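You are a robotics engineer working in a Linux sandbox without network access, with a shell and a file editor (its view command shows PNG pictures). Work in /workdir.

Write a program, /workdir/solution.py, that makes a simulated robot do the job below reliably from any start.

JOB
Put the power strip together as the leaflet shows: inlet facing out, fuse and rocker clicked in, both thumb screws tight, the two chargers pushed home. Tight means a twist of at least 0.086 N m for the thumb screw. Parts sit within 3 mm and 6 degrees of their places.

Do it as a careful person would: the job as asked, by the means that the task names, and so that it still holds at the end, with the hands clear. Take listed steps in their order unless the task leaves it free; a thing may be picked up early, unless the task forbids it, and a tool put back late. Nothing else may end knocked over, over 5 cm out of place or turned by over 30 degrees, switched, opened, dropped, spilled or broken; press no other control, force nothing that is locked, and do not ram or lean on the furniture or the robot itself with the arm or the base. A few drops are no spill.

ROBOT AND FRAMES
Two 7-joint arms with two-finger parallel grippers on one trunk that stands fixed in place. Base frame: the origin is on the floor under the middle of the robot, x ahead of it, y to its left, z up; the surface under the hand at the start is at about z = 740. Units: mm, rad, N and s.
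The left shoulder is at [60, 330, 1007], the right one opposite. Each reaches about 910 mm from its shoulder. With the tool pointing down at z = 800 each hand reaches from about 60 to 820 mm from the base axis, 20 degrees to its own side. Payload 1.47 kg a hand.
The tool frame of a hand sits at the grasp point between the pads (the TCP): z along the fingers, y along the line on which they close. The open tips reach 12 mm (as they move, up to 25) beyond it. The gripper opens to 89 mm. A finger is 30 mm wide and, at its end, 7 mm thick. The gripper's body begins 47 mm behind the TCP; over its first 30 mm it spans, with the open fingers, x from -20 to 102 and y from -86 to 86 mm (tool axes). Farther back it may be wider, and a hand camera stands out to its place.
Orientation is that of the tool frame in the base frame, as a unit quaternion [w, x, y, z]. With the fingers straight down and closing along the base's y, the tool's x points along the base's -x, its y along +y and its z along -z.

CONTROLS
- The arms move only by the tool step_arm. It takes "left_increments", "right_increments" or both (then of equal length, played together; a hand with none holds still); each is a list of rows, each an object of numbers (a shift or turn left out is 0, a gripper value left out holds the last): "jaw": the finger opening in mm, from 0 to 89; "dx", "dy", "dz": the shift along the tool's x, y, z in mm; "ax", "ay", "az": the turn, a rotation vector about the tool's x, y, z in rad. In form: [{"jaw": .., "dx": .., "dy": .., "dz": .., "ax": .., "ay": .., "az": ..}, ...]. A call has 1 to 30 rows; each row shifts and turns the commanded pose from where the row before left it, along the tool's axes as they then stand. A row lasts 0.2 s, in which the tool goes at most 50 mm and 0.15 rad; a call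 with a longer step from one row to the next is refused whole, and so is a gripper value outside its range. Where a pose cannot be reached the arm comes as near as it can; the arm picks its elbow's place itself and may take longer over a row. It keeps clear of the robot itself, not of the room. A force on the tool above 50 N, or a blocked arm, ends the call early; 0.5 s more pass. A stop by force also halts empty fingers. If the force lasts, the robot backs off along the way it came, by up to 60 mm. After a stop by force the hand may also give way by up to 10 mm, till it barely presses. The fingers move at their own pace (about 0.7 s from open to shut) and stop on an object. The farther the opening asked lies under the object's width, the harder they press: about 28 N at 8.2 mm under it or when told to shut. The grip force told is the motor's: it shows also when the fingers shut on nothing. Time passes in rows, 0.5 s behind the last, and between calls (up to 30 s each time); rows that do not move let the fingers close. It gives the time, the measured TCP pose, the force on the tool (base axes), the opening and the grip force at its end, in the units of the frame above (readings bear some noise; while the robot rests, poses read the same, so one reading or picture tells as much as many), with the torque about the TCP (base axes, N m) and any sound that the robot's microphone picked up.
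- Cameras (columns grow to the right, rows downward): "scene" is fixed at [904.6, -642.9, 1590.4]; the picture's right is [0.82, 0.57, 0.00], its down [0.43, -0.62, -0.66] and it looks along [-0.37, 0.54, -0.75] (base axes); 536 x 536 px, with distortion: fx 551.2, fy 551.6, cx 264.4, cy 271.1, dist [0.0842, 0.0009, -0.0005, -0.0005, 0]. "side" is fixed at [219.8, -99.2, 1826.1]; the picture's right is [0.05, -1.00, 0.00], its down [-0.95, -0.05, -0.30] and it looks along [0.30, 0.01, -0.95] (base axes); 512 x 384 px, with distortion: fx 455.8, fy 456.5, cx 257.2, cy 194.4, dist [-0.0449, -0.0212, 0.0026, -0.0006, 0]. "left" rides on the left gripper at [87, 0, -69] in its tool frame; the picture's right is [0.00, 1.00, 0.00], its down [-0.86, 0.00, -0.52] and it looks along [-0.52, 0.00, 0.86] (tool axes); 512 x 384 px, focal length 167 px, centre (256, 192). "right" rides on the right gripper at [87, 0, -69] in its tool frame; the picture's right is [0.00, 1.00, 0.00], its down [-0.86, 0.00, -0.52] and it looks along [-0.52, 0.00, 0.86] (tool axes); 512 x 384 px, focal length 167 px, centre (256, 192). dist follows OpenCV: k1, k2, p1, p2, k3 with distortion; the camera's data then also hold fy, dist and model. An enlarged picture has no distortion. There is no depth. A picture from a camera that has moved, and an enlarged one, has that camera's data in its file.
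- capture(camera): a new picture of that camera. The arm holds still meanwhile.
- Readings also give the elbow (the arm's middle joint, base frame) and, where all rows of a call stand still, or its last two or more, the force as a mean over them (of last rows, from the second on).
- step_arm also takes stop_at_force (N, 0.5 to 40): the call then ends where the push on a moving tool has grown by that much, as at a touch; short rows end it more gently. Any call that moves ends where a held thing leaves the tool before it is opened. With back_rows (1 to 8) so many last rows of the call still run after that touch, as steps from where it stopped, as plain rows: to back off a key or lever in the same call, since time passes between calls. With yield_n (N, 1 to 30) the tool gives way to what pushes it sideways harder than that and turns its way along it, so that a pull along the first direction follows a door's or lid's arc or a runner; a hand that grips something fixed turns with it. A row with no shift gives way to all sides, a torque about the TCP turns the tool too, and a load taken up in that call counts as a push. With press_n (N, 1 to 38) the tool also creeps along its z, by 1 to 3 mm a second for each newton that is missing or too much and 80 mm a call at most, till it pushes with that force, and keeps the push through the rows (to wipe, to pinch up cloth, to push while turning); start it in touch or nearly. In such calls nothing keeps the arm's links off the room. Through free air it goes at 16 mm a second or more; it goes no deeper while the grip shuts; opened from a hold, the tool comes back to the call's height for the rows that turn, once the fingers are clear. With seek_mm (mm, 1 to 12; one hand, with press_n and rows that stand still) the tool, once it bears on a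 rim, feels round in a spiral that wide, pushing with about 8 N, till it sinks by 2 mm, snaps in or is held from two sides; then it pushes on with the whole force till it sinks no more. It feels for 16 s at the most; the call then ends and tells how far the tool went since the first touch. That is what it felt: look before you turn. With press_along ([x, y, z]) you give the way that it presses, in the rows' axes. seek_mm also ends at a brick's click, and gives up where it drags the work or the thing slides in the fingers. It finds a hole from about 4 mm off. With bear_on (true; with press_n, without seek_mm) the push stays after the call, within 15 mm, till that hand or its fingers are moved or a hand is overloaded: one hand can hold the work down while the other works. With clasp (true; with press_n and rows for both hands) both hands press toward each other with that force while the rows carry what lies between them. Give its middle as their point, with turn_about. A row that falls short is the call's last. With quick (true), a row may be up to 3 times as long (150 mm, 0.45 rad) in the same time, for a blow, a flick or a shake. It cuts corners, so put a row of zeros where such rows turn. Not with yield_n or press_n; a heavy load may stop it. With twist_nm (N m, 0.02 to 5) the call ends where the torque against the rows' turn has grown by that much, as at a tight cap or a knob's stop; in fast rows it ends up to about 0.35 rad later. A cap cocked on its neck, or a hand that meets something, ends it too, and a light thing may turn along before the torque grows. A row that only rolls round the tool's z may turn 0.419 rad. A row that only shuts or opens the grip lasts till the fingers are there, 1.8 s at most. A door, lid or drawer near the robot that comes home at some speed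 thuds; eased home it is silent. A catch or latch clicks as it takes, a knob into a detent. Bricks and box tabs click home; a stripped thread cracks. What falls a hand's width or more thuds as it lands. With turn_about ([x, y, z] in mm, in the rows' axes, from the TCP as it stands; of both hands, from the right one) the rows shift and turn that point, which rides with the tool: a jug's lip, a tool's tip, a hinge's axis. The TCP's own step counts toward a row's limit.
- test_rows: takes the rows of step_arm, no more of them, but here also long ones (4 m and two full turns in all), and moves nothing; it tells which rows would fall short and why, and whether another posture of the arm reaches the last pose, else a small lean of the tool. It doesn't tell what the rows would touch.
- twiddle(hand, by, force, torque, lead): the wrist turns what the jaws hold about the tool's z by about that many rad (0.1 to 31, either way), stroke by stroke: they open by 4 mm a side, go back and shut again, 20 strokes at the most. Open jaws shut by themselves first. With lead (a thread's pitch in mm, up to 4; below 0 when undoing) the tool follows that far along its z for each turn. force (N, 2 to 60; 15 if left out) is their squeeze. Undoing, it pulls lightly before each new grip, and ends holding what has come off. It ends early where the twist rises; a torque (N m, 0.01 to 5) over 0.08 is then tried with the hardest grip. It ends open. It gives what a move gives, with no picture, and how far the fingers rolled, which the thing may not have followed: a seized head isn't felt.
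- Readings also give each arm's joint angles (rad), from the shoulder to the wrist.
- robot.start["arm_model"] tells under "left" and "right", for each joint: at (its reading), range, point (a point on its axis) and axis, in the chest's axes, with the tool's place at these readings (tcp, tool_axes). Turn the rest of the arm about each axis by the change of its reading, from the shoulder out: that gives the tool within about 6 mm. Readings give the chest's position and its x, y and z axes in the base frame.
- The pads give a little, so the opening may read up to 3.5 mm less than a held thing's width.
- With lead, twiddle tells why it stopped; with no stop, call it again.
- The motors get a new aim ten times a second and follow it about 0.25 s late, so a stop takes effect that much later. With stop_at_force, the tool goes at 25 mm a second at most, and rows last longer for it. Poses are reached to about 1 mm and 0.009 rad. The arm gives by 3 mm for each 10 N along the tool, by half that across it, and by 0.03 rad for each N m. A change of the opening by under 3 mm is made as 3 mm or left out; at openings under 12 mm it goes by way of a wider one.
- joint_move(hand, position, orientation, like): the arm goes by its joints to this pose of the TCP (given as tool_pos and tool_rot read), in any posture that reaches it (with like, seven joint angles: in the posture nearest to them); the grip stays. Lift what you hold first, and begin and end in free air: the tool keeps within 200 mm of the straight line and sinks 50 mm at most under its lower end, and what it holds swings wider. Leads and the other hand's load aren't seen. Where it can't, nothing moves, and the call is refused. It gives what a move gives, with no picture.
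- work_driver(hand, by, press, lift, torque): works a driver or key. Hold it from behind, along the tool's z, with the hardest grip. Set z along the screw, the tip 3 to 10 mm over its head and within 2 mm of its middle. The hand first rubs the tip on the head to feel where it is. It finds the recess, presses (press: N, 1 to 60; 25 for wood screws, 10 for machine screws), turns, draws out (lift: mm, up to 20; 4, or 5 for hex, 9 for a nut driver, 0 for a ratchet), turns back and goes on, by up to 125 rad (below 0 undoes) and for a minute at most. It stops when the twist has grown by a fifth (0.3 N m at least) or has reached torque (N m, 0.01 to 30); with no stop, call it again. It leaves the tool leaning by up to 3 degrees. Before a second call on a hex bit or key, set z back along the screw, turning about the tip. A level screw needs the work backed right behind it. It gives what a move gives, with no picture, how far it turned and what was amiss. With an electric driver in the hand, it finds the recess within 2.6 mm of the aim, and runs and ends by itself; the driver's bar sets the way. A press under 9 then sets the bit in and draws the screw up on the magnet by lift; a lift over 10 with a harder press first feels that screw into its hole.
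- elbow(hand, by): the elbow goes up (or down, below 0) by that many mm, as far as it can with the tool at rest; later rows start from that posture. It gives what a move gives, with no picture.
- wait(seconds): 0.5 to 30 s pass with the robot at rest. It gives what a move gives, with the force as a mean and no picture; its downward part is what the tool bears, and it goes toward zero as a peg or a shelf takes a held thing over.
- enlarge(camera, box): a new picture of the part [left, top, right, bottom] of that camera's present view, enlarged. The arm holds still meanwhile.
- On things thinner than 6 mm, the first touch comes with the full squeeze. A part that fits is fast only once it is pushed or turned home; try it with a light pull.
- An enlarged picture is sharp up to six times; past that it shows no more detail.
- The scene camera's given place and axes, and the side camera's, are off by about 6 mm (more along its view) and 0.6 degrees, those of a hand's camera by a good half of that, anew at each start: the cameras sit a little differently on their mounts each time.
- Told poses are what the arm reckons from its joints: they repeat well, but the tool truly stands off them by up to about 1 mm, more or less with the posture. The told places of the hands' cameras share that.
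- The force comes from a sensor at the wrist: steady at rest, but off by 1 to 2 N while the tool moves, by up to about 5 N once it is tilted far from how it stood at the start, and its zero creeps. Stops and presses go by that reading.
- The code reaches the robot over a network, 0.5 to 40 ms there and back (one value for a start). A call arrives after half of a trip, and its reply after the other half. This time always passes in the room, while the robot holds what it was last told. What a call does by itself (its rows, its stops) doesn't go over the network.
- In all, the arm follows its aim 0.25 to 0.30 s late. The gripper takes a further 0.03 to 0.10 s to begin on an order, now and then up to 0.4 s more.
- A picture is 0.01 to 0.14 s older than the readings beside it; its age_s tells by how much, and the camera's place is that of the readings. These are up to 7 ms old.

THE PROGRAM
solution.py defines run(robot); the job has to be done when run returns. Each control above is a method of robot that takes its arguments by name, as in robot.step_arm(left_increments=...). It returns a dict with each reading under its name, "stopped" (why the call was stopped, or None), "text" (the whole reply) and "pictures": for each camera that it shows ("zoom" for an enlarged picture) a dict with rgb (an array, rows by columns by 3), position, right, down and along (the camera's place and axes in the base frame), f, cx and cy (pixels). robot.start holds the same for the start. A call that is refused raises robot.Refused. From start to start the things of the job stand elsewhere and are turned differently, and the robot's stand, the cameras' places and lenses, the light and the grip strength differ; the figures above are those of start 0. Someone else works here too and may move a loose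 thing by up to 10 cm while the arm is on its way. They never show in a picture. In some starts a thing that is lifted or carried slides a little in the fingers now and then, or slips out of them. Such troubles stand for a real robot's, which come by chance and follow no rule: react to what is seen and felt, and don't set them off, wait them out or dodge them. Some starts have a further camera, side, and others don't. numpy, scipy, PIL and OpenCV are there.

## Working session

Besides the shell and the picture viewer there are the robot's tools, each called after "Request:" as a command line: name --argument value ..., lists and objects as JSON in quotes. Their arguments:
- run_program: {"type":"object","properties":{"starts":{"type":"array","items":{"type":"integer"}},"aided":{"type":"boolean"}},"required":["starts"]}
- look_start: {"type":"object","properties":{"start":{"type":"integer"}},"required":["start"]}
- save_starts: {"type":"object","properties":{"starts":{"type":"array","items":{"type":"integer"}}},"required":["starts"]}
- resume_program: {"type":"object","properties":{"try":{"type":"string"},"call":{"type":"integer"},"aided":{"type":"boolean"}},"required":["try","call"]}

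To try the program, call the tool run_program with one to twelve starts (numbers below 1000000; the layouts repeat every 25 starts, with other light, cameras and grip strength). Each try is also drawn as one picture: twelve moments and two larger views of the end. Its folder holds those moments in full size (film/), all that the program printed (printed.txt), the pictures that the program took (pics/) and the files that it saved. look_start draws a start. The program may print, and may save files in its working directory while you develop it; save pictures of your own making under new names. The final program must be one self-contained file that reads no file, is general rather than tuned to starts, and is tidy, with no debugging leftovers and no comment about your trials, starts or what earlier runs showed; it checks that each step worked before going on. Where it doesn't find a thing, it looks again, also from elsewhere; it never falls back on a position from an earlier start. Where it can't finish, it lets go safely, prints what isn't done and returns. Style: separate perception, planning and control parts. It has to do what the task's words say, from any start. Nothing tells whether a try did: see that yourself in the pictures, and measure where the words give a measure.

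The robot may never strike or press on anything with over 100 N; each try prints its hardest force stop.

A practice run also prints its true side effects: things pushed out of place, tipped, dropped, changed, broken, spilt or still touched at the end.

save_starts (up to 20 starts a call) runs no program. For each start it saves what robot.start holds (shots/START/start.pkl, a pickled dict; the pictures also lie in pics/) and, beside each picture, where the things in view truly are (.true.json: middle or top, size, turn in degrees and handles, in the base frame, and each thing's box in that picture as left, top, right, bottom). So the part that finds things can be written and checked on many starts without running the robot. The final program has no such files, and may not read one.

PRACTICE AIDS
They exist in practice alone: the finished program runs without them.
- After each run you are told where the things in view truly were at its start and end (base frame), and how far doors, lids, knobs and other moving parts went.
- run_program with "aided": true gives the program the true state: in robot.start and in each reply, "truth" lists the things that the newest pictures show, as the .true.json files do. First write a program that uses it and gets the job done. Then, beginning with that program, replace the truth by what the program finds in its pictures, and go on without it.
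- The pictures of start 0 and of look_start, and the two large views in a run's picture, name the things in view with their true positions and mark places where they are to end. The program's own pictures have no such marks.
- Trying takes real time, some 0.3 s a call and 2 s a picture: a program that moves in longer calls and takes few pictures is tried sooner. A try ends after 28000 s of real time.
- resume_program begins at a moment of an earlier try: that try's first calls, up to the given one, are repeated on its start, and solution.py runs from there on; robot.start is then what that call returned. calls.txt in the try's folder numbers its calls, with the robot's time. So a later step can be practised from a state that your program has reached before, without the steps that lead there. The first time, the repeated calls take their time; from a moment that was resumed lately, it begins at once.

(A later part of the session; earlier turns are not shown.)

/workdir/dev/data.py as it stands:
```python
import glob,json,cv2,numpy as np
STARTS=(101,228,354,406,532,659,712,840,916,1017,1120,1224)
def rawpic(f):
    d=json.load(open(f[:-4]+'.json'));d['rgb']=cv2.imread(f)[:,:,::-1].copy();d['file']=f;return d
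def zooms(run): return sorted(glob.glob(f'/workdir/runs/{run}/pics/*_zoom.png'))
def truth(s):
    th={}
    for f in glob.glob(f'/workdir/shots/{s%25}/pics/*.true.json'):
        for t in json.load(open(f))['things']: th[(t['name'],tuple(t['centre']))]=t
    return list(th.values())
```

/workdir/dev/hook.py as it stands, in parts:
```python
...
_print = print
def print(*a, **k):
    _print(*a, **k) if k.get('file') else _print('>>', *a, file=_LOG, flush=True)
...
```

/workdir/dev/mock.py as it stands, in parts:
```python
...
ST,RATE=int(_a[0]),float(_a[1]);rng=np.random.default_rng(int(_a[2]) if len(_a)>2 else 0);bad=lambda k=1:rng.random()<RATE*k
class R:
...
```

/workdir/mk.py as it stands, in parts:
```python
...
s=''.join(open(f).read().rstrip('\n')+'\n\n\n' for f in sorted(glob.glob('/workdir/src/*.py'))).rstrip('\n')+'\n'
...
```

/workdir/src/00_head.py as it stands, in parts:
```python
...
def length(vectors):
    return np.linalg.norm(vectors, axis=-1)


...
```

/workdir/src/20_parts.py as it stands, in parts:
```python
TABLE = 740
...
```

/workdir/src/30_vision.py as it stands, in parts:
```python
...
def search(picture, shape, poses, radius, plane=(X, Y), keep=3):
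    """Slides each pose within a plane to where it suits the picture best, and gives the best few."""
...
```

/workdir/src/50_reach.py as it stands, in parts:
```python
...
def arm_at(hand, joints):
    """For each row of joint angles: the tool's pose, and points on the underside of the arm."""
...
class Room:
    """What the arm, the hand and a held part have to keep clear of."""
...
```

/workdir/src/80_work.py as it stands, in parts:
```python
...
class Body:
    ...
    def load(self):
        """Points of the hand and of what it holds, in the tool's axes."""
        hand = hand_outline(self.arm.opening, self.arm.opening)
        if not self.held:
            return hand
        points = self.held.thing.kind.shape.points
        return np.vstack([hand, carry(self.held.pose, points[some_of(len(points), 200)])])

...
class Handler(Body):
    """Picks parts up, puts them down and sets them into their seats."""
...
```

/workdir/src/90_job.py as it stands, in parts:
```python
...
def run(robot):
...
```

View /workdir/v/a.png

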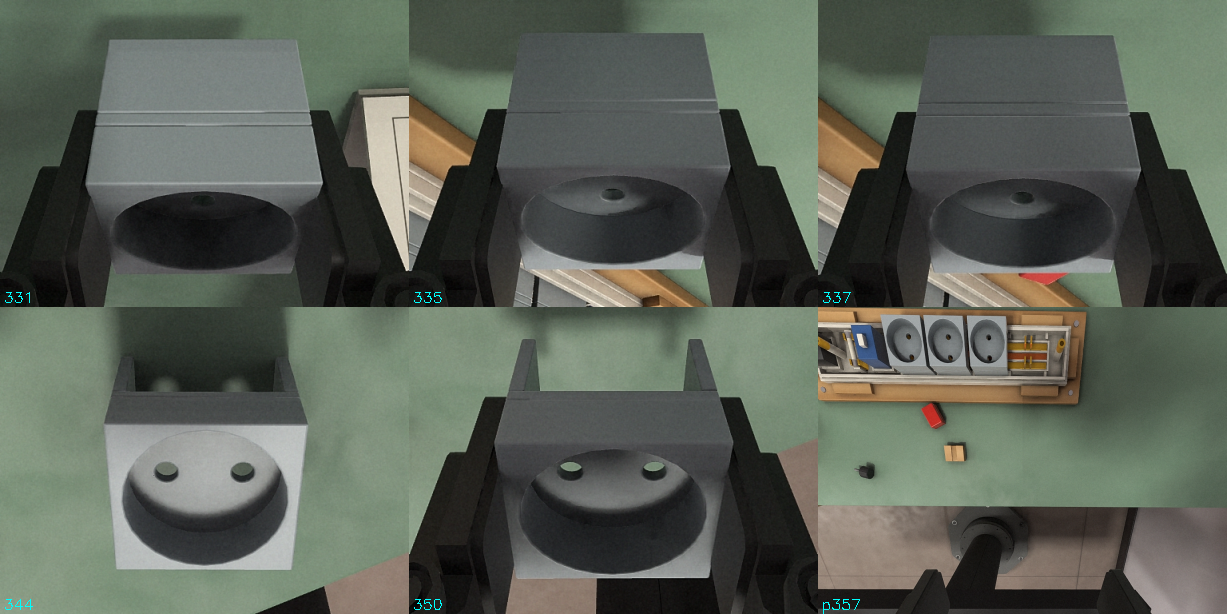

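```bash
cd /workdir && cat dev/mock.py; cat mk.py; grep -n "def learn_table" -A22 src/40_scene.py; ls shots | wc -l; ls -d runs/0[45]*_start* | wc -l; ls runs/05[01]*/log.txt | wc -l
```

```text
# logic test: fake arm, perception replaced by beliefs, random faults.  mock.py start faultrate [seed]
import sys;_a=sys.argv[1:];__name__='x';exec(open('/workdir/dev/t_plan.py').read())
ST,RATE=int(_a[0]),float(_a[1]);rng=np.random.default_rng(int(_a[2]) if len(_a)>2 else 0);bad=lambda k=1:rng.random()<RATE*k
class R:
    class Refused(Exception):pass
    def __init__(s):
        s.T={h:frame(FINGERS_DOWN,(400,y,1000)) for h,y in zip(HANDS,(250,-250))};s.q={h:postures(h,s.T[h])[0][postures(h,s.T[h])[1].argmin()] for h in HANDS};s.w=dict(left=88.8,right=88.8);s.start=s.rep();s.n=0
    def rep(s,stopped=None,text=''):
        d=dict(stopped=stopped,text=text)
        for h in HANDS: d.update({h+'_tool_pos':s.T[h][:3,3].tolist(),h+'_tool_rot':np.roll(Rotation.from_matrix(s.T[h][:3,:3]).as_quat(),1).tolist(),h+'_joint angles':s.q[h].tolist(),h+'_contact_force':[0,0,0],h+'_grip_width':s.w[h],h+'_finger_force':0})
        return d
    def step_arm(s,**k):
        h='left' if 'left_increments' in k else 'right';rows=k[h+'_increments'];assert 0<len(rows)<=30;json.dumps(k)
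        for r in rows:
            v=np.array([r[a] for a in('dx','dy','dz','ax','ay','az')]);assert length(v[:3])<50 and length(v[3:])<.15
            s.T[h]=s.T[h]@frame(turn(v[3:]),v[:3])
            if 'jaw' in r: assert 0<=r['jaw']<=89;s.w[h]=r['jaw'] or (0 if bad() else G.pop('w',0))
        q=postures(h,s.T[h])[0]
        if len(q): s.q[h]=q[length(q-s.q[h]).argmin()]
        if W.held and bad(.15): s.w[h]=0;return s.rep('left')
        return s.rep('force' if 'stop_at_force' in k and bad() else None,'heard: snap' if k.get('press_n',0)>20 and not bad(8) else '')
    def joint_move(s,hand,position,orientation,like):
        if bad(.3): raise s.Refused('no')
        s.q[hand]=np.array(like);s.T[hand]=arm_at(hand,s.q[hand][None])[0][0];return s.rep()
    def twiddle(s,**k): json.dumps(k);return s.rep('the torque asked for' if rng.random()<.4 else None)
    def enlarge(s,camera,box):
        assert box[0]>=-1e-6 and box[1]>=-1e-6 and box[2]<=512+1e-6 and box[3]<=384+1e-6,box
        C=s.T[camera]@CAMERA_IN_TOOL;z=512/(box[2]-box[0])
        return dict(pictures=dict(zoom=dict(rgb=np.zeros((384,512,3),'u1')+np.uint8(TABLE_RGB),position=C[:3,3],right=C[:3,0],down=C[:3,1],along=C[:3,2],f=167.4*z,cx=(256-box[0])*z,cy=(192-box[1])*z)))
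G={}
def fit(p,sh,pose,prior,*a,**k): return Estimate(pose,prior.covariance,.9,.9,1.)
def best_fit(p,sh,poses,radius,cov,*a,**k): return Estimate(nudged(poses[0],rng.normal(size=6)*[.25,.25,.1,.002,.002,.002]*(8 if bad() and sh is not BASE.shape else 1)),cov,.9,.9,1.)
def plainest(m,*e): return replace(e[0],edges=.1) if bad() else e[0]
Camera.study_fingers=lambda s:None;REF=load(ST)
def lt(s,p): s.table_low,s.table_high=REF.table_low,REF.table_high
Scene.learn_table=lt
def scan(s,cam,*a,**k):
    for t in REF.things:
        if len(s.of_kind(t.kind))<COUNTS.get(t.kind,1) and not bad(3) and all(length(o.position-t.position)>9 for o in s.of_kind(t.kind)): s.things.append(Thing(t.kind,t.pose,t.score))
search_views=lambda P,sh,poses,keep:[];fit_views=lambda P,sh,pose:Estimate(pose,None,.1 if bad() else .9,.9,1.)
Scene.scan=scan;_p=Handler.pick
def pick(s,t,tr): G['w']=tr.grip.width;return _p(s,t,tr)
Handler.pick=pick;_i=Body.__init__
def init(s,r):
    global W;W=s;_i(s,r)
Body.__init__=init;msgs=[];_print=print;print=msgs.append
t0=time.time()
try: run(R())
finally: _print(ST,f'{time.time()-t0:.0f}s',len(msgs),sorted({m.split(': ',1)[-1][-28:] for m in msgs[:-1]}),msgs[-1:])
#!/usr/bin/env python3
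# mk.py final | mk.py dev [exp.py] [state.pkl]
import sys,glob,base64,zlib
s=''.join(open(f).read().rstrip('\n')+'\n\n\n' for f in sorted(glob.glob('/workdir/src/*.py'))).rstrip('\n')+'\n'
if sys.argv[1]=='dev':
    s+=open('/workdir/dev/hook.py').read()
    for a in sys.argv[2:]:
        s+=open(a).read() if a.endswith('.py') else f'\nSTATE={base64.b64encode(zlib.compress(open(a,"rb").read()))!r}\n'
open('/workdir/solution.py','w').write(s);compile(s,'solution.py','exec')
170:    def learn_table(self, picture):
171-        """Widens the table's known bounds by the largest patch of its colour."""
172-        mask = cv2.morphologyEx(np.uint8(picture.mask("table")), cv2.MORPH_OPEN, np.ones((7, 7)))
173-        contours = cv2.findContours(mask, cv2.RETR_EXTERNAL, cv2.CHAIN_APPROX_NONE)[0]
174-        if contours:
175-            border = picture.on_level(max(contours, key=cv2.contourArea)[:, 0], TABLE)[:, :2]
176-            low, high = np.percentile(border, (2, 98), axis=0)
177-            self.table_low, self.table_high = np.minimum(self.table_low, low), np.maximum(self.table_high, high)
178-
179-    def unexplained(self, picture, kind):
180-        """The pixels of a kind's colour that neither the hand nor a known thing accounts for."""
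181-        hand, hand_pose, _ = picture.obstacles[0]
182-        fingers = [solid for solid in hand.solids if solid.high[1] > -40]
183-        mask = picture.mask(kind.colour) & ~picture.silhouette(fingers, hand_pose, 1)
184-        for thing in self.things:
185-            doubtful = thing.kind is kind and not thing.sure
186-            covered = thing.kind is BASE and kind is COVER and COVER in self.last_places
187-            if not (doubtful or covered):
188-                solids = [s for s in thing.kind.shape.solids
189-                          if s.colour == kind.colour or thing.kind is LEAFLET or (thing.loose and kind.colour in DULL)]
190-                mask &= ~picture.silhouette(solids, thing.pose, 2)
191-        return cv2.morphologyEx(np.uint8(mask), cv2.MORPH_OPEN, np.ones((3, 3)))
192-
185
63
20
```

```bash
cd /workdir && cat dev/t_plan.py; ls runs/051_start2120 | head -40; cat dev/hook.py
```

```text
exec(open('/workdir/dev/off.py').read())
KINDS={k.name:k for k in [*COUNTS,LEAFLET]}
def load(st):
    th,lo,hi=pickle.load(open(f'/workdir/d2/scene{st}.pkl','rb'));sc=Scene();sc.things=[Thing(KINDS[n],p,s) for n,p,s in th];sc.table_low,sc.table_high=lo,hi;return sc
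def desc(T): return f'{np.arccos(np.clip(-T[2,2],-1,1))/DEG:.0f}'
if __name__=='__main__':
  for st in map(int,sys.argv[1:]):
    sc=load(st);base=sc.of_kind(BASE)[0];out=[];T0=time.time()
    for seat in SEATS:
        goal=shifted(base.pose@seat.pose,seat.standoff*Z);t0=time.time();txt=seat.kind.name[:4]+':'
        for k in range(5):
            c=[(plan_transfer(sc,t,goal),t) for t in sc.of_kind(seat.kind) if t.loose]
            p,t=min(c,key=lambda a:a[0].cost if a[0] else 99)
            if not p: txt+=f'NONE{t.position.round()}';break
            txt+=f'{p.hand[0]}{desc(p.source.part@p.grip.tool)}>{desc(p.target.part@p.grip.tool)},{p.cost:.1f}'+('' if p.final else '+')
            t.pose=p.target.part
            if p.final: break
        t.pose=base.pose@seat.pose;t.seat=seat;out+=[txt+(f'({time.time()-t0:.0f}s)' if time.time()-t0>4 else '')]*int(not p or k>0 or p.cost>2.9 or time.time()-t0>4 or seat.kind is COVER)
    print(st,f'{time.time()-T0:.0f}s',' '.join(out),flush=True)
calls.txt
f0056_rescan.jpg
f0057_rescan.jpg
f0058_rescan.jpg
f0059_rescan.jpg
f0061_rescan.jpg
f0074_rescan.jpg
f0091_rescan.jpg
f0092_rescan.jpg
f0093_rescan.jpg
f0099_rescan.jpg
f0107_rescan.jpg
f0108_rescan.jpg
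f0109_rescan.jpg
f0125_rescan.jpg
f0126_rescan.jpg
f0127_rescan.jpg
f0137_follow.jpg
f0138_follow.jpg
f0139_follow.jpg
f0145_held.jpg
f0148_held.jpg
f0149_locate.jpg
f0151_held.jpg
f0157_locate.jpg
f0158_inspect.jpg
f0160_follow.jpg
f0161_follow.jpg
f0167_held.jpg
f0169_held.jpg
f0170_locate.jpg
f0172_held.jpg
f0178_locate.jpg
f0179_inspect.jpg
f0183_follow.jpg
f0189_held.jpg
f0192_held.jpg
f0193_locate.jpg
f0195_held.jpg
f0201_locate.jpg

# ---------------------------------------------------------------- dev hooks (never in the final file)
import pickle, time, base64, zlib, traceback, sys
np.set_printoptions(precision=2, suppress=True, linewidth=200)
_LOG = open('log.txt', 'w'); _N = dict(call=0, pic=0, fit=0); _FITS = []
def log(*a): print(*a, file=_LOG, flush=True)
_print = print
def print(*a, **k):
    _print(*a, **k) if k.get('file') else _print('>>', *a, file=_LOG, flush=True)
_TR = {}
def _truth(r):
    T = r.get('truth') or []
    for t in (T.get('things', []) if isinstance(T, dict) else T):
        try:
            v = np.array([*(t.get('centre') or t.get('top')), t.get('yaw') or 0, t.get('tilt') or 0], float); old = _TR.setdefault(t['name'], [])
            if all(np.abs(v - o)[:3].max() > 0.9 or np.abs(v - o)[3:].max() > 4 for o in old):
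                old.append(v)
                if 0 in _N or 'FIRST' in globals(): log('  TRUE', t['name'], v)
        except Exception as e:
            if 'err' not in _TR: _TR['err'] = 1; log('truth?', e, t)
class Spy:
    def __init__(s, r): s.r = r; s.start = r.start; s.Refused = r.Refused; s.last = r.start
    def __getattr__(s, name):
        f = getattr(s.r, name)
        def g(**k):
            try: r = f(**k)
            except s.Refused as e: log('  REFUSED', name, e); raise
            _N['call'] += 1
            if name == 'enlarge':
                _N['pic'] += 1; r['pictures']['zoom']['n'] = _N['call']; _truth(r); return r
            h = k.get('hand') or ('left' if 'left_increments' in k else 'right'); s.last = r
            rows = k.get(h + '_increments', []); opt = {a: (np.round(b, 2).tolist()) for a, b in k.items() if 'increments' not in a and a not in ('hand', 'position', 'orientation', 'like')}
            extra = [l for l in r['text'].split('\n') if l and not l.startswith(('left_', 'right_', 'time_s', 'chest')) and 'joints allow' not in l and 'stops so far' not in l]
            extra = [l.split('; the commanded')[0].replace('the force on the tool changed by as much as was asked', 'force') for l in extra]
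            log(f"  #{_N['call']} t{r['time_s']:.1f} {name[:4]} {h[0]} n{len(rows)} j{rows[0].get('jaw','') if rows else ''}", opt or '', np.array(r[h + '_tool_pos']), 'F', np.array(r[h + '_contact_force']), 'w', r[h + '_grip_width'], r[h + '_finger_force'],
                ('dq %.2f' % np.abs(np.array(k['like']) - r[h + '_joint angles']).max()) if 'like' in k else '', *extra)
            return r
        return g
_pf = Camera.picture_from
def _picture_from(s, raw):
    p = _pf(s, raw); p.n = raw.get('n'); p.hand = s.arm.hand; return p
Camera.picture_from = _picture_from
KINDS = {k.name: k for k in [*COUNTS, LEAFLET]}; _SH = {id(k.shape): k.name for k in KINDS.values()}
def _overlay(p, shape, T, lab):
    im = p.rgb[:, :, ::-1].copy(); P, uv, n, _ = p.outline(shape, T, 900)
    for u, nn in zip(uv, n): cv2.circle(im, tuple(np.round(u * 8).astype(int)), 7, (0, 255, 0) if p.edge_support(u[None], nn[None], 1.6) > .5 else (0, 0, 255), -1, cv2.LINE_AA, 3)
    cv2.putText(im, lab, (3, 16), 0, .55, (0, 255, 255), 1, cv2.LINE_AA); return im
def _note(who, p, shape, start, e, more=''):
    d = offset(e.pose, start); name = _SH.get(id(shape), '?')
    if 'held' in who: d = np.kron(np.eye(2), p.tool[:3, :3]).T @ d
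    log(f'  fit#{p.n} {who} {name} e{e.edges:.2f} c{e.colour:.2f} seen{e.seen:.2f} d', d[:3], d[3:] / DEG, 'at', e.pose[:3, 3], more)
    cv2.imwrite(f'f{p.n:04d}_{who}.jpg', _overlay(p, shape, e.pose, f'{p.n} {who} {e.edges:.2f} {e.colour:.2f}'), [1, 92])
    _FITS.append(dict(n=p.n, who=who, kind=name, start=start, pose=e.pose, tool=p.tool, cam=p.pose, balance=p.balance, hand=p.hand, edges=e.edges, colour=e.colour, opening=_W.arm.opening,
                      obstacles=[(_SH.get(id(a), 'hand'), b, c) for a, b, c in p.obstacles]))
_bf = best_fit; _pl = plainest
def best_fit(p, shape, poses, *a, **k):
    e = _bf(p, shape, poses, *a, **k); who = sys._getframe(1).f_code.co_name; e.src = (p, shape, poses[0])
    if who == 'follow': _note('tight', p, shape, poses[0], e)
    return e
def plainest(m, *es):
    e = _pl(m, *es); who = sys._getframe(1).f_code.co_name
    if who != 'refit': _note(who.replace('fit_held', 'held').replace('fit_in_seat', 'inspect').replace('locate_seat', 'locate'), *next(a.src for a in es if hasattr(a, 'src')), e, '/'.join(f'{a.edges:.2f}' for a in es))
    return e
_rf = Scene.refit
def _refit(s, p, kind, pose):
    e = _rf(s, p, kind, pose); who = sys._getframe(2).f_code.co_name
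    if who != '_id2': _note('rescan' if who == 'scan' else 'follow', p, kind.shape, pose, e)
    return e
Scene.refit = _refit
_pt = plan_transfer
def plan_transfer(room, thing, *a, **k):
    t = time.time(); p = _pt(room, thing, *a, **k); ln = lambda T: round(np.arccos(np.clip(-T[2, 2], -1, 1)) / DEG)
    log(f' plan {thing.kind.name}', thing.position, f'{time.time()-t:.1f}s', p and (p.hand, 'w', float(p.grip.width), 'lean', ln(p.source.part @ p.grip.tool), ln(p.target.part @ p.grip.tool), 'cost', round(float(p.cost), 2), p.final, inverse(p.grip.tool)[:3, 3]))
    if not p: save_state(_W, f'plan{_N["call"]}')
    return p
def save_state(w, tag):
    st = dict(things=[(t.kind.name, t.pose, t.score, t.seat and SEATS.index(t.seat)) for t in w.scene.things], scene={k: v for k, v in vars(w.scene).items() if k not in ('things', 'last_places', 'lately_lost')}, tag=tag, hand=w.arm.hand, call=_N['call'],
              arms={h: (a.aim, {k: v for k, v in vars(a.camera).items() if k not in ('robot', 'arm')}) for h, a in w.arms.items()})
    pickle.dump(st, open(f'state_{tag}.pkl', 'wb')); log(f'== state {tag} call {_N["call"]} cpu {time.process_time():.0f}')
def load_state(w, blob):
    st = pickle.loads(zlib.decompress(base64.b64decode(blob))); vars(w.scene).update(st['scene']); w.arm = w.arms[st['hand']]; _N['call'] = st['call']
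    w.scene.things = [Thing(KINDS[n], p, s, None if d is None else SEATS[d]) for n, p, s, d in st['things']]
    global FIRST; FIRST = st.get('tag')
    for h, (aim, cam) in st['arms'].items(): w.arms[h].aim = aim; vars(w.arms[h].camera).update(cam)
_wi = Assembler.__init__
def _init(s, r):
    global _W
    _W = s; _wi(s, r)
Assembler.__init__ = _init
_do = Assembler.fill
def _do2(s, seat):
    i = [a is seat for a in SEATS].index(True); k = _N[i] = _N.get(i, -1) + 1; save_state(s, f'{i}' + 'abcdefghijklmnopqrstuvwxyz'[k % 26] * (k > 0)); log('STEP', i, seat.kind.name)
    if i == 0 and not k:
        for h, a in s.arms.items(): log('mount', h, offset(a.camera.in_tool, CAMERA_IN_TOOL) / [1, 1, 1, DEG, DEG, DEG], np.sqrt(np.diag(a.camera.doubt)) / [1, 1, 1, DEG, DEG, DEG])
        log('table', s.scene.table_low, s.scene.table_high, [(t.kind.name[:6], *t.position.round().astype(int).tolist(), round(float(t.score), 2)) for t in s.scene.things])
    return _do(s, seat)
Assembler.fill = _do2
_ho = Handler.height_over
def _ho2(s, part):
    h = _ho(s, part)
    if sys._getframe(1).f_code.co_name == 'insert' and _N.get('h') != h: log('  high', round(h, 2))
    _N['h'] = h; return h
Handler.height_over = _ho2
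_is = inspect_seat
def inspect_seat(*a):
    m = _is(*a); log('  misfit', m and np.array([m.along, m.across, m.high, m.angle / DEG])); return m
_id = Scene.identify
def _id2(s, cam, pic, kind, blob):
    e = _id(s, cam, pic, kind, blob); log(f'  ident#{_N["call"]} {kind.name} e{e.edges:.2f} c{e.colour:.2f} seen{e.seen:.2f} s{e.score:.2f}', e.pose[:3, 3].round(), e.pose[2, :3]); return e
Scene.identify = _id2
_st = Scene.study
def _st2(s, P, t):
    p0, t0 = t.pose, time.process_time(); _st(s, P, t)
    for p in P: _note('study', p, t.kind.shape, p0, replace(fit(p, t.kind.shape, t.pose, Estimate(t.pose, covariance_of(.1, .1))), pose=t.pose))
    log(f'  STUDIED {t.kind.name} s{t.score:.2f} kept {t in s.things}', t.position, round(heading(t.pose[:3, 0]) / DEG), round(np.arccos(np.clip(t.pose[2, 2], -1, 1)) / DEG), f'{time.process_time() - t0:.0f}s')
Scene.study = _st2
_fg = Scene.forget
def _fg2(s, t): log('  FORGET', t.kind.name, t.position.round(), sys._getframe(2).f_code.co_name); _fg(s, t)
Scene.forget = _fg2
_pr = Arm.press
def _pr2(s, *a):
    _pr(s, *a); log('  pressed', round(s.force[2]), 'high', round((s.pose - sys._getframe(1).f_locals['tool'])[2, 3], 1))
Arm.press = _pr2
_tv = Body.travel
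def _tv2(s, tool, like=None):
    q0 = s.arm.joints
    try: return _tv(s, tool, like)
    except Trouble as e:
        if 'free way' in str(e):
            log('  NOWAY', s.arm.hand, tool[:3, 3], tool[:3, 2], 'posture', s.room().posture(s.arm.hand, tool, like)[0], sys._getframe(2).f_code.co_name); save_state(s, f'way{_N["call"]}')
            pickle.dump((s.arm.hand, q0, tool, like, s.load(), s.held and s.held.thing.position), open(f'way{_N["call"]}.pkl', 'wb'))
        raise
Body.travel = _tv2
_run = run
def main(robot): _run(robot)
def run(robot):
    try: main(Spy(robot))
    except Exception: log(traceback.format_exc()); _print(traceback.format_exc()[-300:])
    pickle.dump(_FITS, open('fits.pkl', 'wb')); save_state(_W, 'end')
```

```bash
cd /workdir && ls d2/scene*.pkl | tr '\n' ' '; cat dev/off.py | head -20; cat > dev/edge.py <<'E'
# exposure of carried parts to the table's near edge, in the mock.  edge.py start
import sys;src=open('/workdir/dev/mock.py').read().split('t0=time.time()')[0];sys.argv=[sys.argv[0],sys.argv[1],'0'];exec(src)
S=[];STOPS=[];_j=R.joint_move
def jm(s,hand,position,orientation,like):
    if W.held:
        q=np.linspace(s.q[hand],like,21);P=(arm_at(hand,q)[0]@W.held.pose)[:,:3,3];dt=(.7+max(np.abs(q[-1]-q[0]).max()/.6,length(P[-1]-P[0])/200))/21
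        S.extend((p[0]-W.scene.table_low[0],p[2]-TABLE,dt,W.held.thing.kind.name) for p in P)
    return _j(s,hand,position,orientation,like)
R.joint_move=jm;_pd=Handler.put_down
def pd(s,part): STOPS.append((s.held.thing.kind.name[:4],int(part[0,3]-s.scene.table_low[0])));return _pd(s,part)
Handler.put_down=pd;t0=time.time();run(R())
a=np.array([s[:3] for s in S]);h=np.histogram(a[:,0],[-999,0,30,60,90,120,9999],weights=a[:,2])[0]
risk=(np.minimum(1,np.exp(-(a[:,0]-10)/(.3*a[:,1])))*a[:,2]).sum()
_print(ST,f'edge {W.scene.table_low[0]:.0f} T {a[:,2].sum():.0f} risk {risk:.1f} meanh {np.average(a[:,1],weights=a[:,2]):.0f}',h.round(1),sorted({s[3][:5] for s in S if s[0]<10}),STOPS,msgs[:-1],f'{time.time()-t0:.0f}s')
E
./mk.py dev; export OMP_NUM_THREADS=1; ls d2/scene*.pkl | sed 's/[^0-9]*2\/scene//;s/.pkl//' | head -26 | timeout 570 xargs -P2 -n1 python3 dev/edge.py | tee /tmp/edge0.txt; ./mk.py final
```

```text
d2/scene101.pkl d2/scene1017.pkl d2/scene1120.pkl d2/scene1224.pkl d2/scene228.pkl d2/scene354.pkl d2/scene406.pkl d2/scene532.pkl d2/scene659.pkl d2/scene712.pkl d2/scene840.pkl d2/scene916.pkl # offline helpers: loads src/*, fake robot over the survey mosaics
import glob,pickle,time,sys,os
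for _f in sorted(glob.glob('/workdir/src/*.py')): exec(compile(open(_f).read(),_f,'exec'))
exec(open('/workdir/dev/data.py').read())
from types import SimpleNamespace as NS
np.set_printoptions(precision=2,suppress=True,linewidth=200);cv2.setNumThreads(1)
def mosaic(fs):
    r=[rawpic(f) for f in fs];d=dict(r[0]);im=np.zeros((1518,2024,3),'u1')
    for t in r:
        x,y=round(d['cx']-t['cx']),round(d['cy']-t['cy']);im[y:y+384,x:x+512]=t['rgb']
    d['rgb']=im;return d
def tool_of(raw): return frame(Rotation.from_matrix(np.array([raw["right"], raw["down"], raw["along"]]).T).as_matrix(),raw['position'])@inverse(CAMERA_IN_TOOL)
class Fake:
    def __init__(s,start):
        s.z=zooms(f'006_start{start}');s.cams={h:Camera(s,NS(hand=h,opening=88.8,pose=None)) for h in HANDS};s.n=0
    def calibrate(s):
        out=[]
        for h,i,w in(('right',68,33),('left',103,102)):
            c=s.cams[h];raw=rawpic(s.z[w]);c.arm.pose=tool_of(raw);c.learn_colours(c.picture_from(raw))
            raw=rawpic(s.z[i]);c.arm.pose=tool_of(raw);out.append(c.learn_place(c.picture_from(raw)))
101 edge 484 T 108 risk 2.2 meanh 86 [ 0.   0.   7.  12.1 13.6 75.2] [] [('thum', 59), ('gree', 74), ('yell', 74)] [] 56s
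1017 edge 333 T 100 risk 3.6 meanh 87 [ 0.   3.3  4.5  9.2  8.1 74.6] [] [] [] 58s
1120 edge 385 T 92 risk 5.4 meanh 99 [ 2.8  1.1  2.4  4.3  7.3 74.5] ['thumb'] [] [] 54s
1224 edge 385 T 105 risk 11.5 meanh 96 [ 6.2  3.4  4.6  3.5  5.7 82. ] ['yello'] [('gree', 133)] [] 62s
228 edge 235 T 93 risk 1.5 meanh 98 [ 0.   0.   3.4  4.2  7.  78.2] [] [] [] 61s
354 edge 434 T 86 risk 6.0 meanh 82 [ 2.3  3.   5.1  6.6  7.6 61.2] ['thumb'] [('thum', 48)] [] 56s
532 edge 483 T 86 risk 1.5 meanh 86 [ 0.   0.   3.2  7.6 13.5 61.7] [] [('cove', 109), ('yell', 75)] [] 52s
659 edge 484 T 108 risk 4.3 meanh 90 [ 0.   3.   5.2  7.9  7.2 84.6] [] [('cove', 204)] [] 50s
712 edge 432 T 82 risk 1.0 meanh 91 [ 0.   0.   2.6  2.2  6.9 70.3] [] [] [] 51s
840 edge 483 T 100 risk 4.0 meanh 83 [ 0.   3.7  5.9 13.6 10.8 66.6] [] [('sock', 98), ('cove', 209), ('thum', 80), ('thum', 80), ('gree', 75)] ["thumb screw: the thumb screw doesn't come tight"] 68s
916 edge 383 T 100 risk 6.4 meanh 104 [ 0.4  3.   4.7 10.9  8.7 71.9] ['earth', 'yello'] [('eart', 54), ('thum', 79)] [] 59sTraceback (most recent call last):
  File "/workdir/dev/edge.py", line 12, in <module>
    a=np.array([s[:3] for s in S]);h=np.histogram(a[:,0],[-999,0,30,60,90,120,9999],weights=a[:,2])[0]
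                                                  ~^^^^^
IndexError: too many indices for array: array is 1-dimensional, but 2 were indexed
```

```bash
cd /workdir && python3 - <<'E'
import glob,pickle,re
seen={}
for f in sorted(glob.glob('runs/0[345]*_start*/state_0.pkl')):
    st=int(re.search(r'start(\d+)',f).group(1))
    try: d=pickle.load(open(f,'rb'))
    except Exception as e: continue
    if len(d['things'])>=19 and st>1300: seen[st%25]=(st,d)
for k,(st,d) in sorted(seen.items()):
    pickle.dump(([(n,p,s) for n,p,s,_ in d['things']],d['scene']['table_low'],d['scene']['table_high']),open(f'd2/scene{9000+k}.pkl','wb'));print(k,st,len(d['things']),end='; ')
E
cat >> dev/edge.py <<'E'
if os.environ.get('V'):
    for l in WAYS: _print('   ',*l)
E
python3 - <<'E'
s=open('/workdir/dev/edge.py').read()
s=s.replace("Handler.put_down=pd;","""WAYS=[];_w=Room.way
def way(s,hand,start,end,load,*a):
    w=_w(s,hand,start,end,load,*a)
    if w and W.held:
        P=np.vstack([arm_at(hand,np.linspace(a,b,21))[0][:,:3,3] for a,b in itertools.pairwise([start,*w])]);x=P[:,0]-s.scene.table_low[0]
        if x.min()<min(x[0],x[-1],70)-15: WAYS.append((W.held.thing.kind.name,hand,P[0].round(),P[-1].round(),'edge',int(x[0]),int(x.min()),int(x[-1]),'top',int(P[:,2].max()),'vias',len(w)-1,'dq',(end-start).round(1)))
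    return w
Room.way=way
Handler.put_down=pd;""")
open('/workdir/dev/edge.py','w').write(s)
E
export OMP_NUM_THREADS=1; echo; echo 1120 1224 354 916 1017 840 | V=1 timeout 570 xargs -P2 -n1 python3 dev/edge.py
```

```text
0 2125 21; 1 1601 21; 2 2152 21; 3 2003 20; 4 2154 21; 7 2157 21; 8 1583 21; 9 2159 21; 10 1585 21; 11 2011 21; 12 2012 21; 13 2088 21; 14 1589 21; 15 2090 21; 16 2116 21; 17 1642 21; 18 2018 21; 19 1594 21; 20 2120 21; 21 2021 21; 22 1572 21; 23 2048 21; 24 2024 21; 
1120 edge 385 T 92 risk 5.4 meanh 99 [ 2.8  1.1  2.4  4.3  7.3 74.5] ['thumb'] [] [] 50s
    thumb screw right [ 402. -192.  798.] [567. -43. 846.] edge 17 -53 182 top 1005 vias 2 dq [ 2.  -0.  -1.9 -0.3 -3.5  2.3  1.7]
1224 edge 385 T 105 risk 11.5 meanh 96 [ 6.2  3.4  4.6  3.5  5.7 82. ] ['yello'] [('gree', 133)] [] 59s
    yellow charger left [402. 125. 798.] [ 584. -124.  882.] edge 17 -50 198 top 1062 vias 1 dq [ 0.3  0.6 -0.4 -1.2  3.3 -0.  -1.4]
354 edge 434 T 86 risk 6.0 meanh 82 [ 2.3  3.   5.1  6.6  7.6 61.2] ['thumb'] [('thum', 48)] [] 51s
    thumb screw left [446.  95. 799.] [620. -17. 846.] edge 11 -48 185 top 876 vias 2 dq [ 0.1  0.9  0.2 -1.2 -1.8  1.1  0.2]
    yellow charger right [528.  23. 800.] [ 634. -207.  870.] edge 93 33 199 top 900 vias 2 dq [-1.  -0.2  0.2  0.6  1.3 -0.1 -2.1]
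916 edge 383 T 100 risk 6.4 meanh 104 [ 0.4  3.   4.7 10.9  8.7 71.9] ['earth', 'yello'] [('eart', 54), ('thum', 79)] [] 56s
    earth bar left [713. 328. 802.] [454. 216. 807.] edge 329 10 70 top 966 vias 2 dq [-0.   0.2  0.3 -0.1  0.   1.1 -2.8]
    yellow charger left [414. 408. 798.] [582. -74. 882.] edge 30 -28 198 top 1120 vias 1 dq [-0.5  0.4  1.7 -1.1 -0.9 -0.3  4.1]
1017 edge 333 T 100 risk 3.6 meanh 87 [ 0.   3.3  4.5  9.2  8.1 74.6] [] [] [] 52s
840 edge 483 T 100 risk 4.0 meanh 83 [ 0.   3.7  5.9 13.6 10.8 66.6] [] [('sock', 98), ('cove', 209), ('thum', 80), ('thum', 80), ('gree', 75)] ["thumb screw: the thumb screw doesn't come tight"] 61s
    thumb screw right [549. -14. 798.] [667.   0. 850.] edge 66 3 184 top 879 vias 2 dq [ 0.4  0.3 -0.2 -0.1 -1.9  0.4  4.6]
    thumb screw right [549. -14. 798.] [ 673. -292.  846.] edge 65 47 190 top 885 vias 2 dq [-0.7  0.2 -0.2  0.1  1.9  0.7 -0.6]
```

```bash
cd /workdir && export OMP_NUM_THREADS=1; ls d2/scene90*.pkl | sed 's/.*scene//;s/.pkl//' | V=1 timeout 1500 xargs -P2 -n1 python3 dev/edge.py > /tmp/edge_before.txt 2>&1 &
sleep 575; grep -c edge /tmp/edge_before.txt
```

```text
34
```

```bash
sleep 130; while pgrep -f dev/edge.py >/dev/null && [ $SECONDS -lt 400 ]; do sleep 5; [ $(grep -c '^90' /tmp/edge_before.txt) -ge 23 ] && break; done; cut -c1-175 /tmp/edge_before.txt
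```

```text
9001 edge 475 T 109 risk 1.9 meanh 88 [ 0.   0.   4.6 12.4 12.9 78.8] [] [('thum', 68), ('gree', 63), ('yell', 83)] [] 50s
9000 edge 380 T 100 risk 4.5 meanh 123 [ 1.   0.5  3.7  9.3  8.5 76.5] ['green'] [('gree', 77)] [] 54s
    green charger left [818. 207. 803.] [ 458. -174.  803.] edge 438 -50 77 top 873 vias 2 dq [ 0.5 -0.5  0.2  0.8  0.3 -0.3 -1.4]
9002 edge 430 T 106 risk 3.5 meanh 90 [ 0.5  1.3  4.7  5.4  7.9 86.5] ['green'] [('cove', 50)] [] 47s
    green charger left [456. 172. 802.] [635.  20. 877.] edge 26 -33 204 top 907 vias 2 dq [ 0.8  0.5 -0.8 -0.9  3.7  0.7 -1.5]
9003 edge 232 T 83 risk 1.3 meanh 95 [ 0.   0.   2.9  4.5  4.8 70.8] [] [] ["yellow charger: the yellow charger wasn't found", "yellow charger: the yellow charger wasn't found
9004 edge 423 T 87 risk 4.7 meanh 83 [ 2.2  0.9  4.   8.8  7.5 63.7] ['thumb'] [('thum', 60)] [] 52s
    thumb screw left [445.  97. 799.] [622. -17. 846.] edge 22 -37 198 top 876 vias 2 dq [ 0.1  0.9  0.2 -1.2 -1.8  1.1  0.2]
    yellow charger right [528.  24. 800.] [ 635. -208.  871.] edge 105 45 212 top 900 vias 2 dq [-1.  -0.2  0.2  0.6  1.3 -0.1 -2.1]
9007 edge 460 T 83 risk 0.7 meanh 85 [ 0.   0.   0.   7.9  8.4 67. ] [] [('cove', 112), ('yell', 97)] [] 50s
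9008 edge 334 T 84 risk 1.7 meanh 88 [ 0.   1.2  3.3  7.   4.8 67.3] [] [('yell', 63)] [] 62s
    green charger right [453. -73. 812.] [ 535. -119.  874.] edge 118 50 200 top 903 vias 2 dq [ 0.7  0.6 -0.4 -0.9 -1.1  0.9  1.6]
9009 edge 473 T 104 risk 2.4 meanh 88 [ 0.   0.5  4.5  7.1  7.  84.7] [] [('cove', 194)] [] 50s
9011 edge 383 T 105 risk 14.3 meanh 95 [ 8.   5.6  5.4  9.3  6.2 70.8] ['yello'] [('thum', 76)] [] 53s
    thumb screw right [459. -27. 798.] [ 588. -294.  846.] edge 76 16 204 top 876 vias 2 dq [-1.1  0.6  0.1 -0.5  1.2  1.  -1.6]
    yellow charger left [395. 123. 798.] [ 587. -175.  883.] edge 12 -68 204 top 1109 vias 1 dq [ 0.4  0.7 -0.5 -1.3  3.1 -0.1 -1.3]
9010 edge 334 T 101 risk 1.6 meanh 87 [ 0.   0.9  3.4  6.2  9.4 81.4] [] [('gree', 84)] [] 58s
    green charger left [ 395. -187.  799.] [536.  66. 873.] edge 61 1 202 top 903 vias 2 dq [-1.1 -0.2  0.3  0.1  3.1  0.2 -1.4]
9012 edge 427 T 81 risk 0.9 meanh 87 [ 0.   0.   2.5  4.6  5.4 68.8] [] [('thum', 75)] [] 54s
9013 edge 425 T 93 risk 0.8 meanh 86 [ 0.   0.   2.5  5.3  9.  76.6] [] [('thum', 58)] [] 59s
9014 edge 331 T 100 risk 0.9 meanh 89 [ 0.   0.   2.1  2.1  6.8 89.2] [] [('gree', 207)] [] 54s
9015 edge 480 T 105 risk 1.6 meanh 89 [ 0.   0.   3.6 10.5  8.9 82.4] [] [('sock', 81), ('cove', 212), ('thum', 63), ('thum', 63)] [] 66s
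9016 edge 383 T 93 risk 3.9 meanh 94 [ 0.3  3.9  3.3  5.8  6.7 73.1] ['earth'] [('eart', 54), ('thum', 80)] [] 61s
    earth bar left [713. 327. 802.] [454. 216. 807.] edge 330 11 71 top 966 vias 2 dq [-0.   0.2  0.3 -0.1  0.   1.1 -2.8]
    thumb screw right [449.  66. 798.] [ 585. -194.  846.] edge 66 6 202 top 876 vias 2 dq [-1.1  0.4  0.1 -0.1  1.3  0.8 -0.8]
9017 edge 335 T 96 risk 1.5 meanh 83 [ 0.   1.2  3.2  8.3  7.3 75.7] [] [] [] 57s
9018 edge 381 T 93 risk 3.3 meanh 86 [ 0.5  3.9  2.2  8.5  4.2 73.6] ['thumb'] [('sock', 80), ('thum', 82)] [] 67s
    thumb screw right [438.  50. 798.] [567.  52. 846.] edge 57 -4 185 top 875 vias 2 dq [ 0.1  0.4  0.1 -0.2 -1.9  0.6  0.1]
    thumb screw right [448.  26. 798.] [ 585. -243.  846.] edge 67 7 204 top 875 vias 2 dq [-1.   0.4 -0.1 -0.3  1.4  1.  -0.8]
9019 edge 380 T 100 risk 1.5 meanh 85 [ 0.   0.   6.2  4.2  6.2 83.7] [] [('sock', 140)] [] 70s
9020 edge 383 T 85 risk 1.1 meanh 94 [ 0.   0.   3.5  3.3  6.4 71.5] [] [] [] 49s
9021 edge 428 T 100 risk 4.5 meanh 90 [ 0.   3.6  5.2  7.9  7.1 75.9] [] [('gree', 71)] [] 49s
    thumb screw right [488. 163. 798.] [616. 102. 846.] edge 59 0 187 top 876 vias 2 dq [ 0.4  0.2 -0.4  0.1 -1.6  0.2  3.9]
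    green charger left [817. 232. 801.] [487.  55. 796.] edge 388 -1 58 top 961 vias 2 dq [ 1.  -0.4 -0.2  0.8 -1.6  0.6 -0.1]
9022 edge 334 T 105 risk 5.0 meanh 84 [ 1.2  2.9  1.1  9.1 10.1 80.3] ['thumb'] [('thum', 209)] [] 60s
    thumb screw left [346.  25. 798.] [545.  13. 845.] edge 12 -3 211 top 875 vias 2 dq [-0.8  0.9  0.2 -1.1  1.1  1.1 -1.9]
9023 edge 382 T 88 risk 4.5 meanh 88 [ 0.   2.9  6.5  5.2  6.7 66.8] [] [] [] 51s
9024 edge 382 T 102 risk 11.1 meanh 96 [ 5.8  3.8  4.4  3.2  4.5 79.9] ['yello'] [('gree', 136)] [] 58s
    yellow charger left [402. 127. 798.] [ 585. -126.  882.] edge 19 -48 203 top 1060 vias 1 dq [ 0.6  0.6 -0.7 -1.2  3.3 -0.  -1.4]
```

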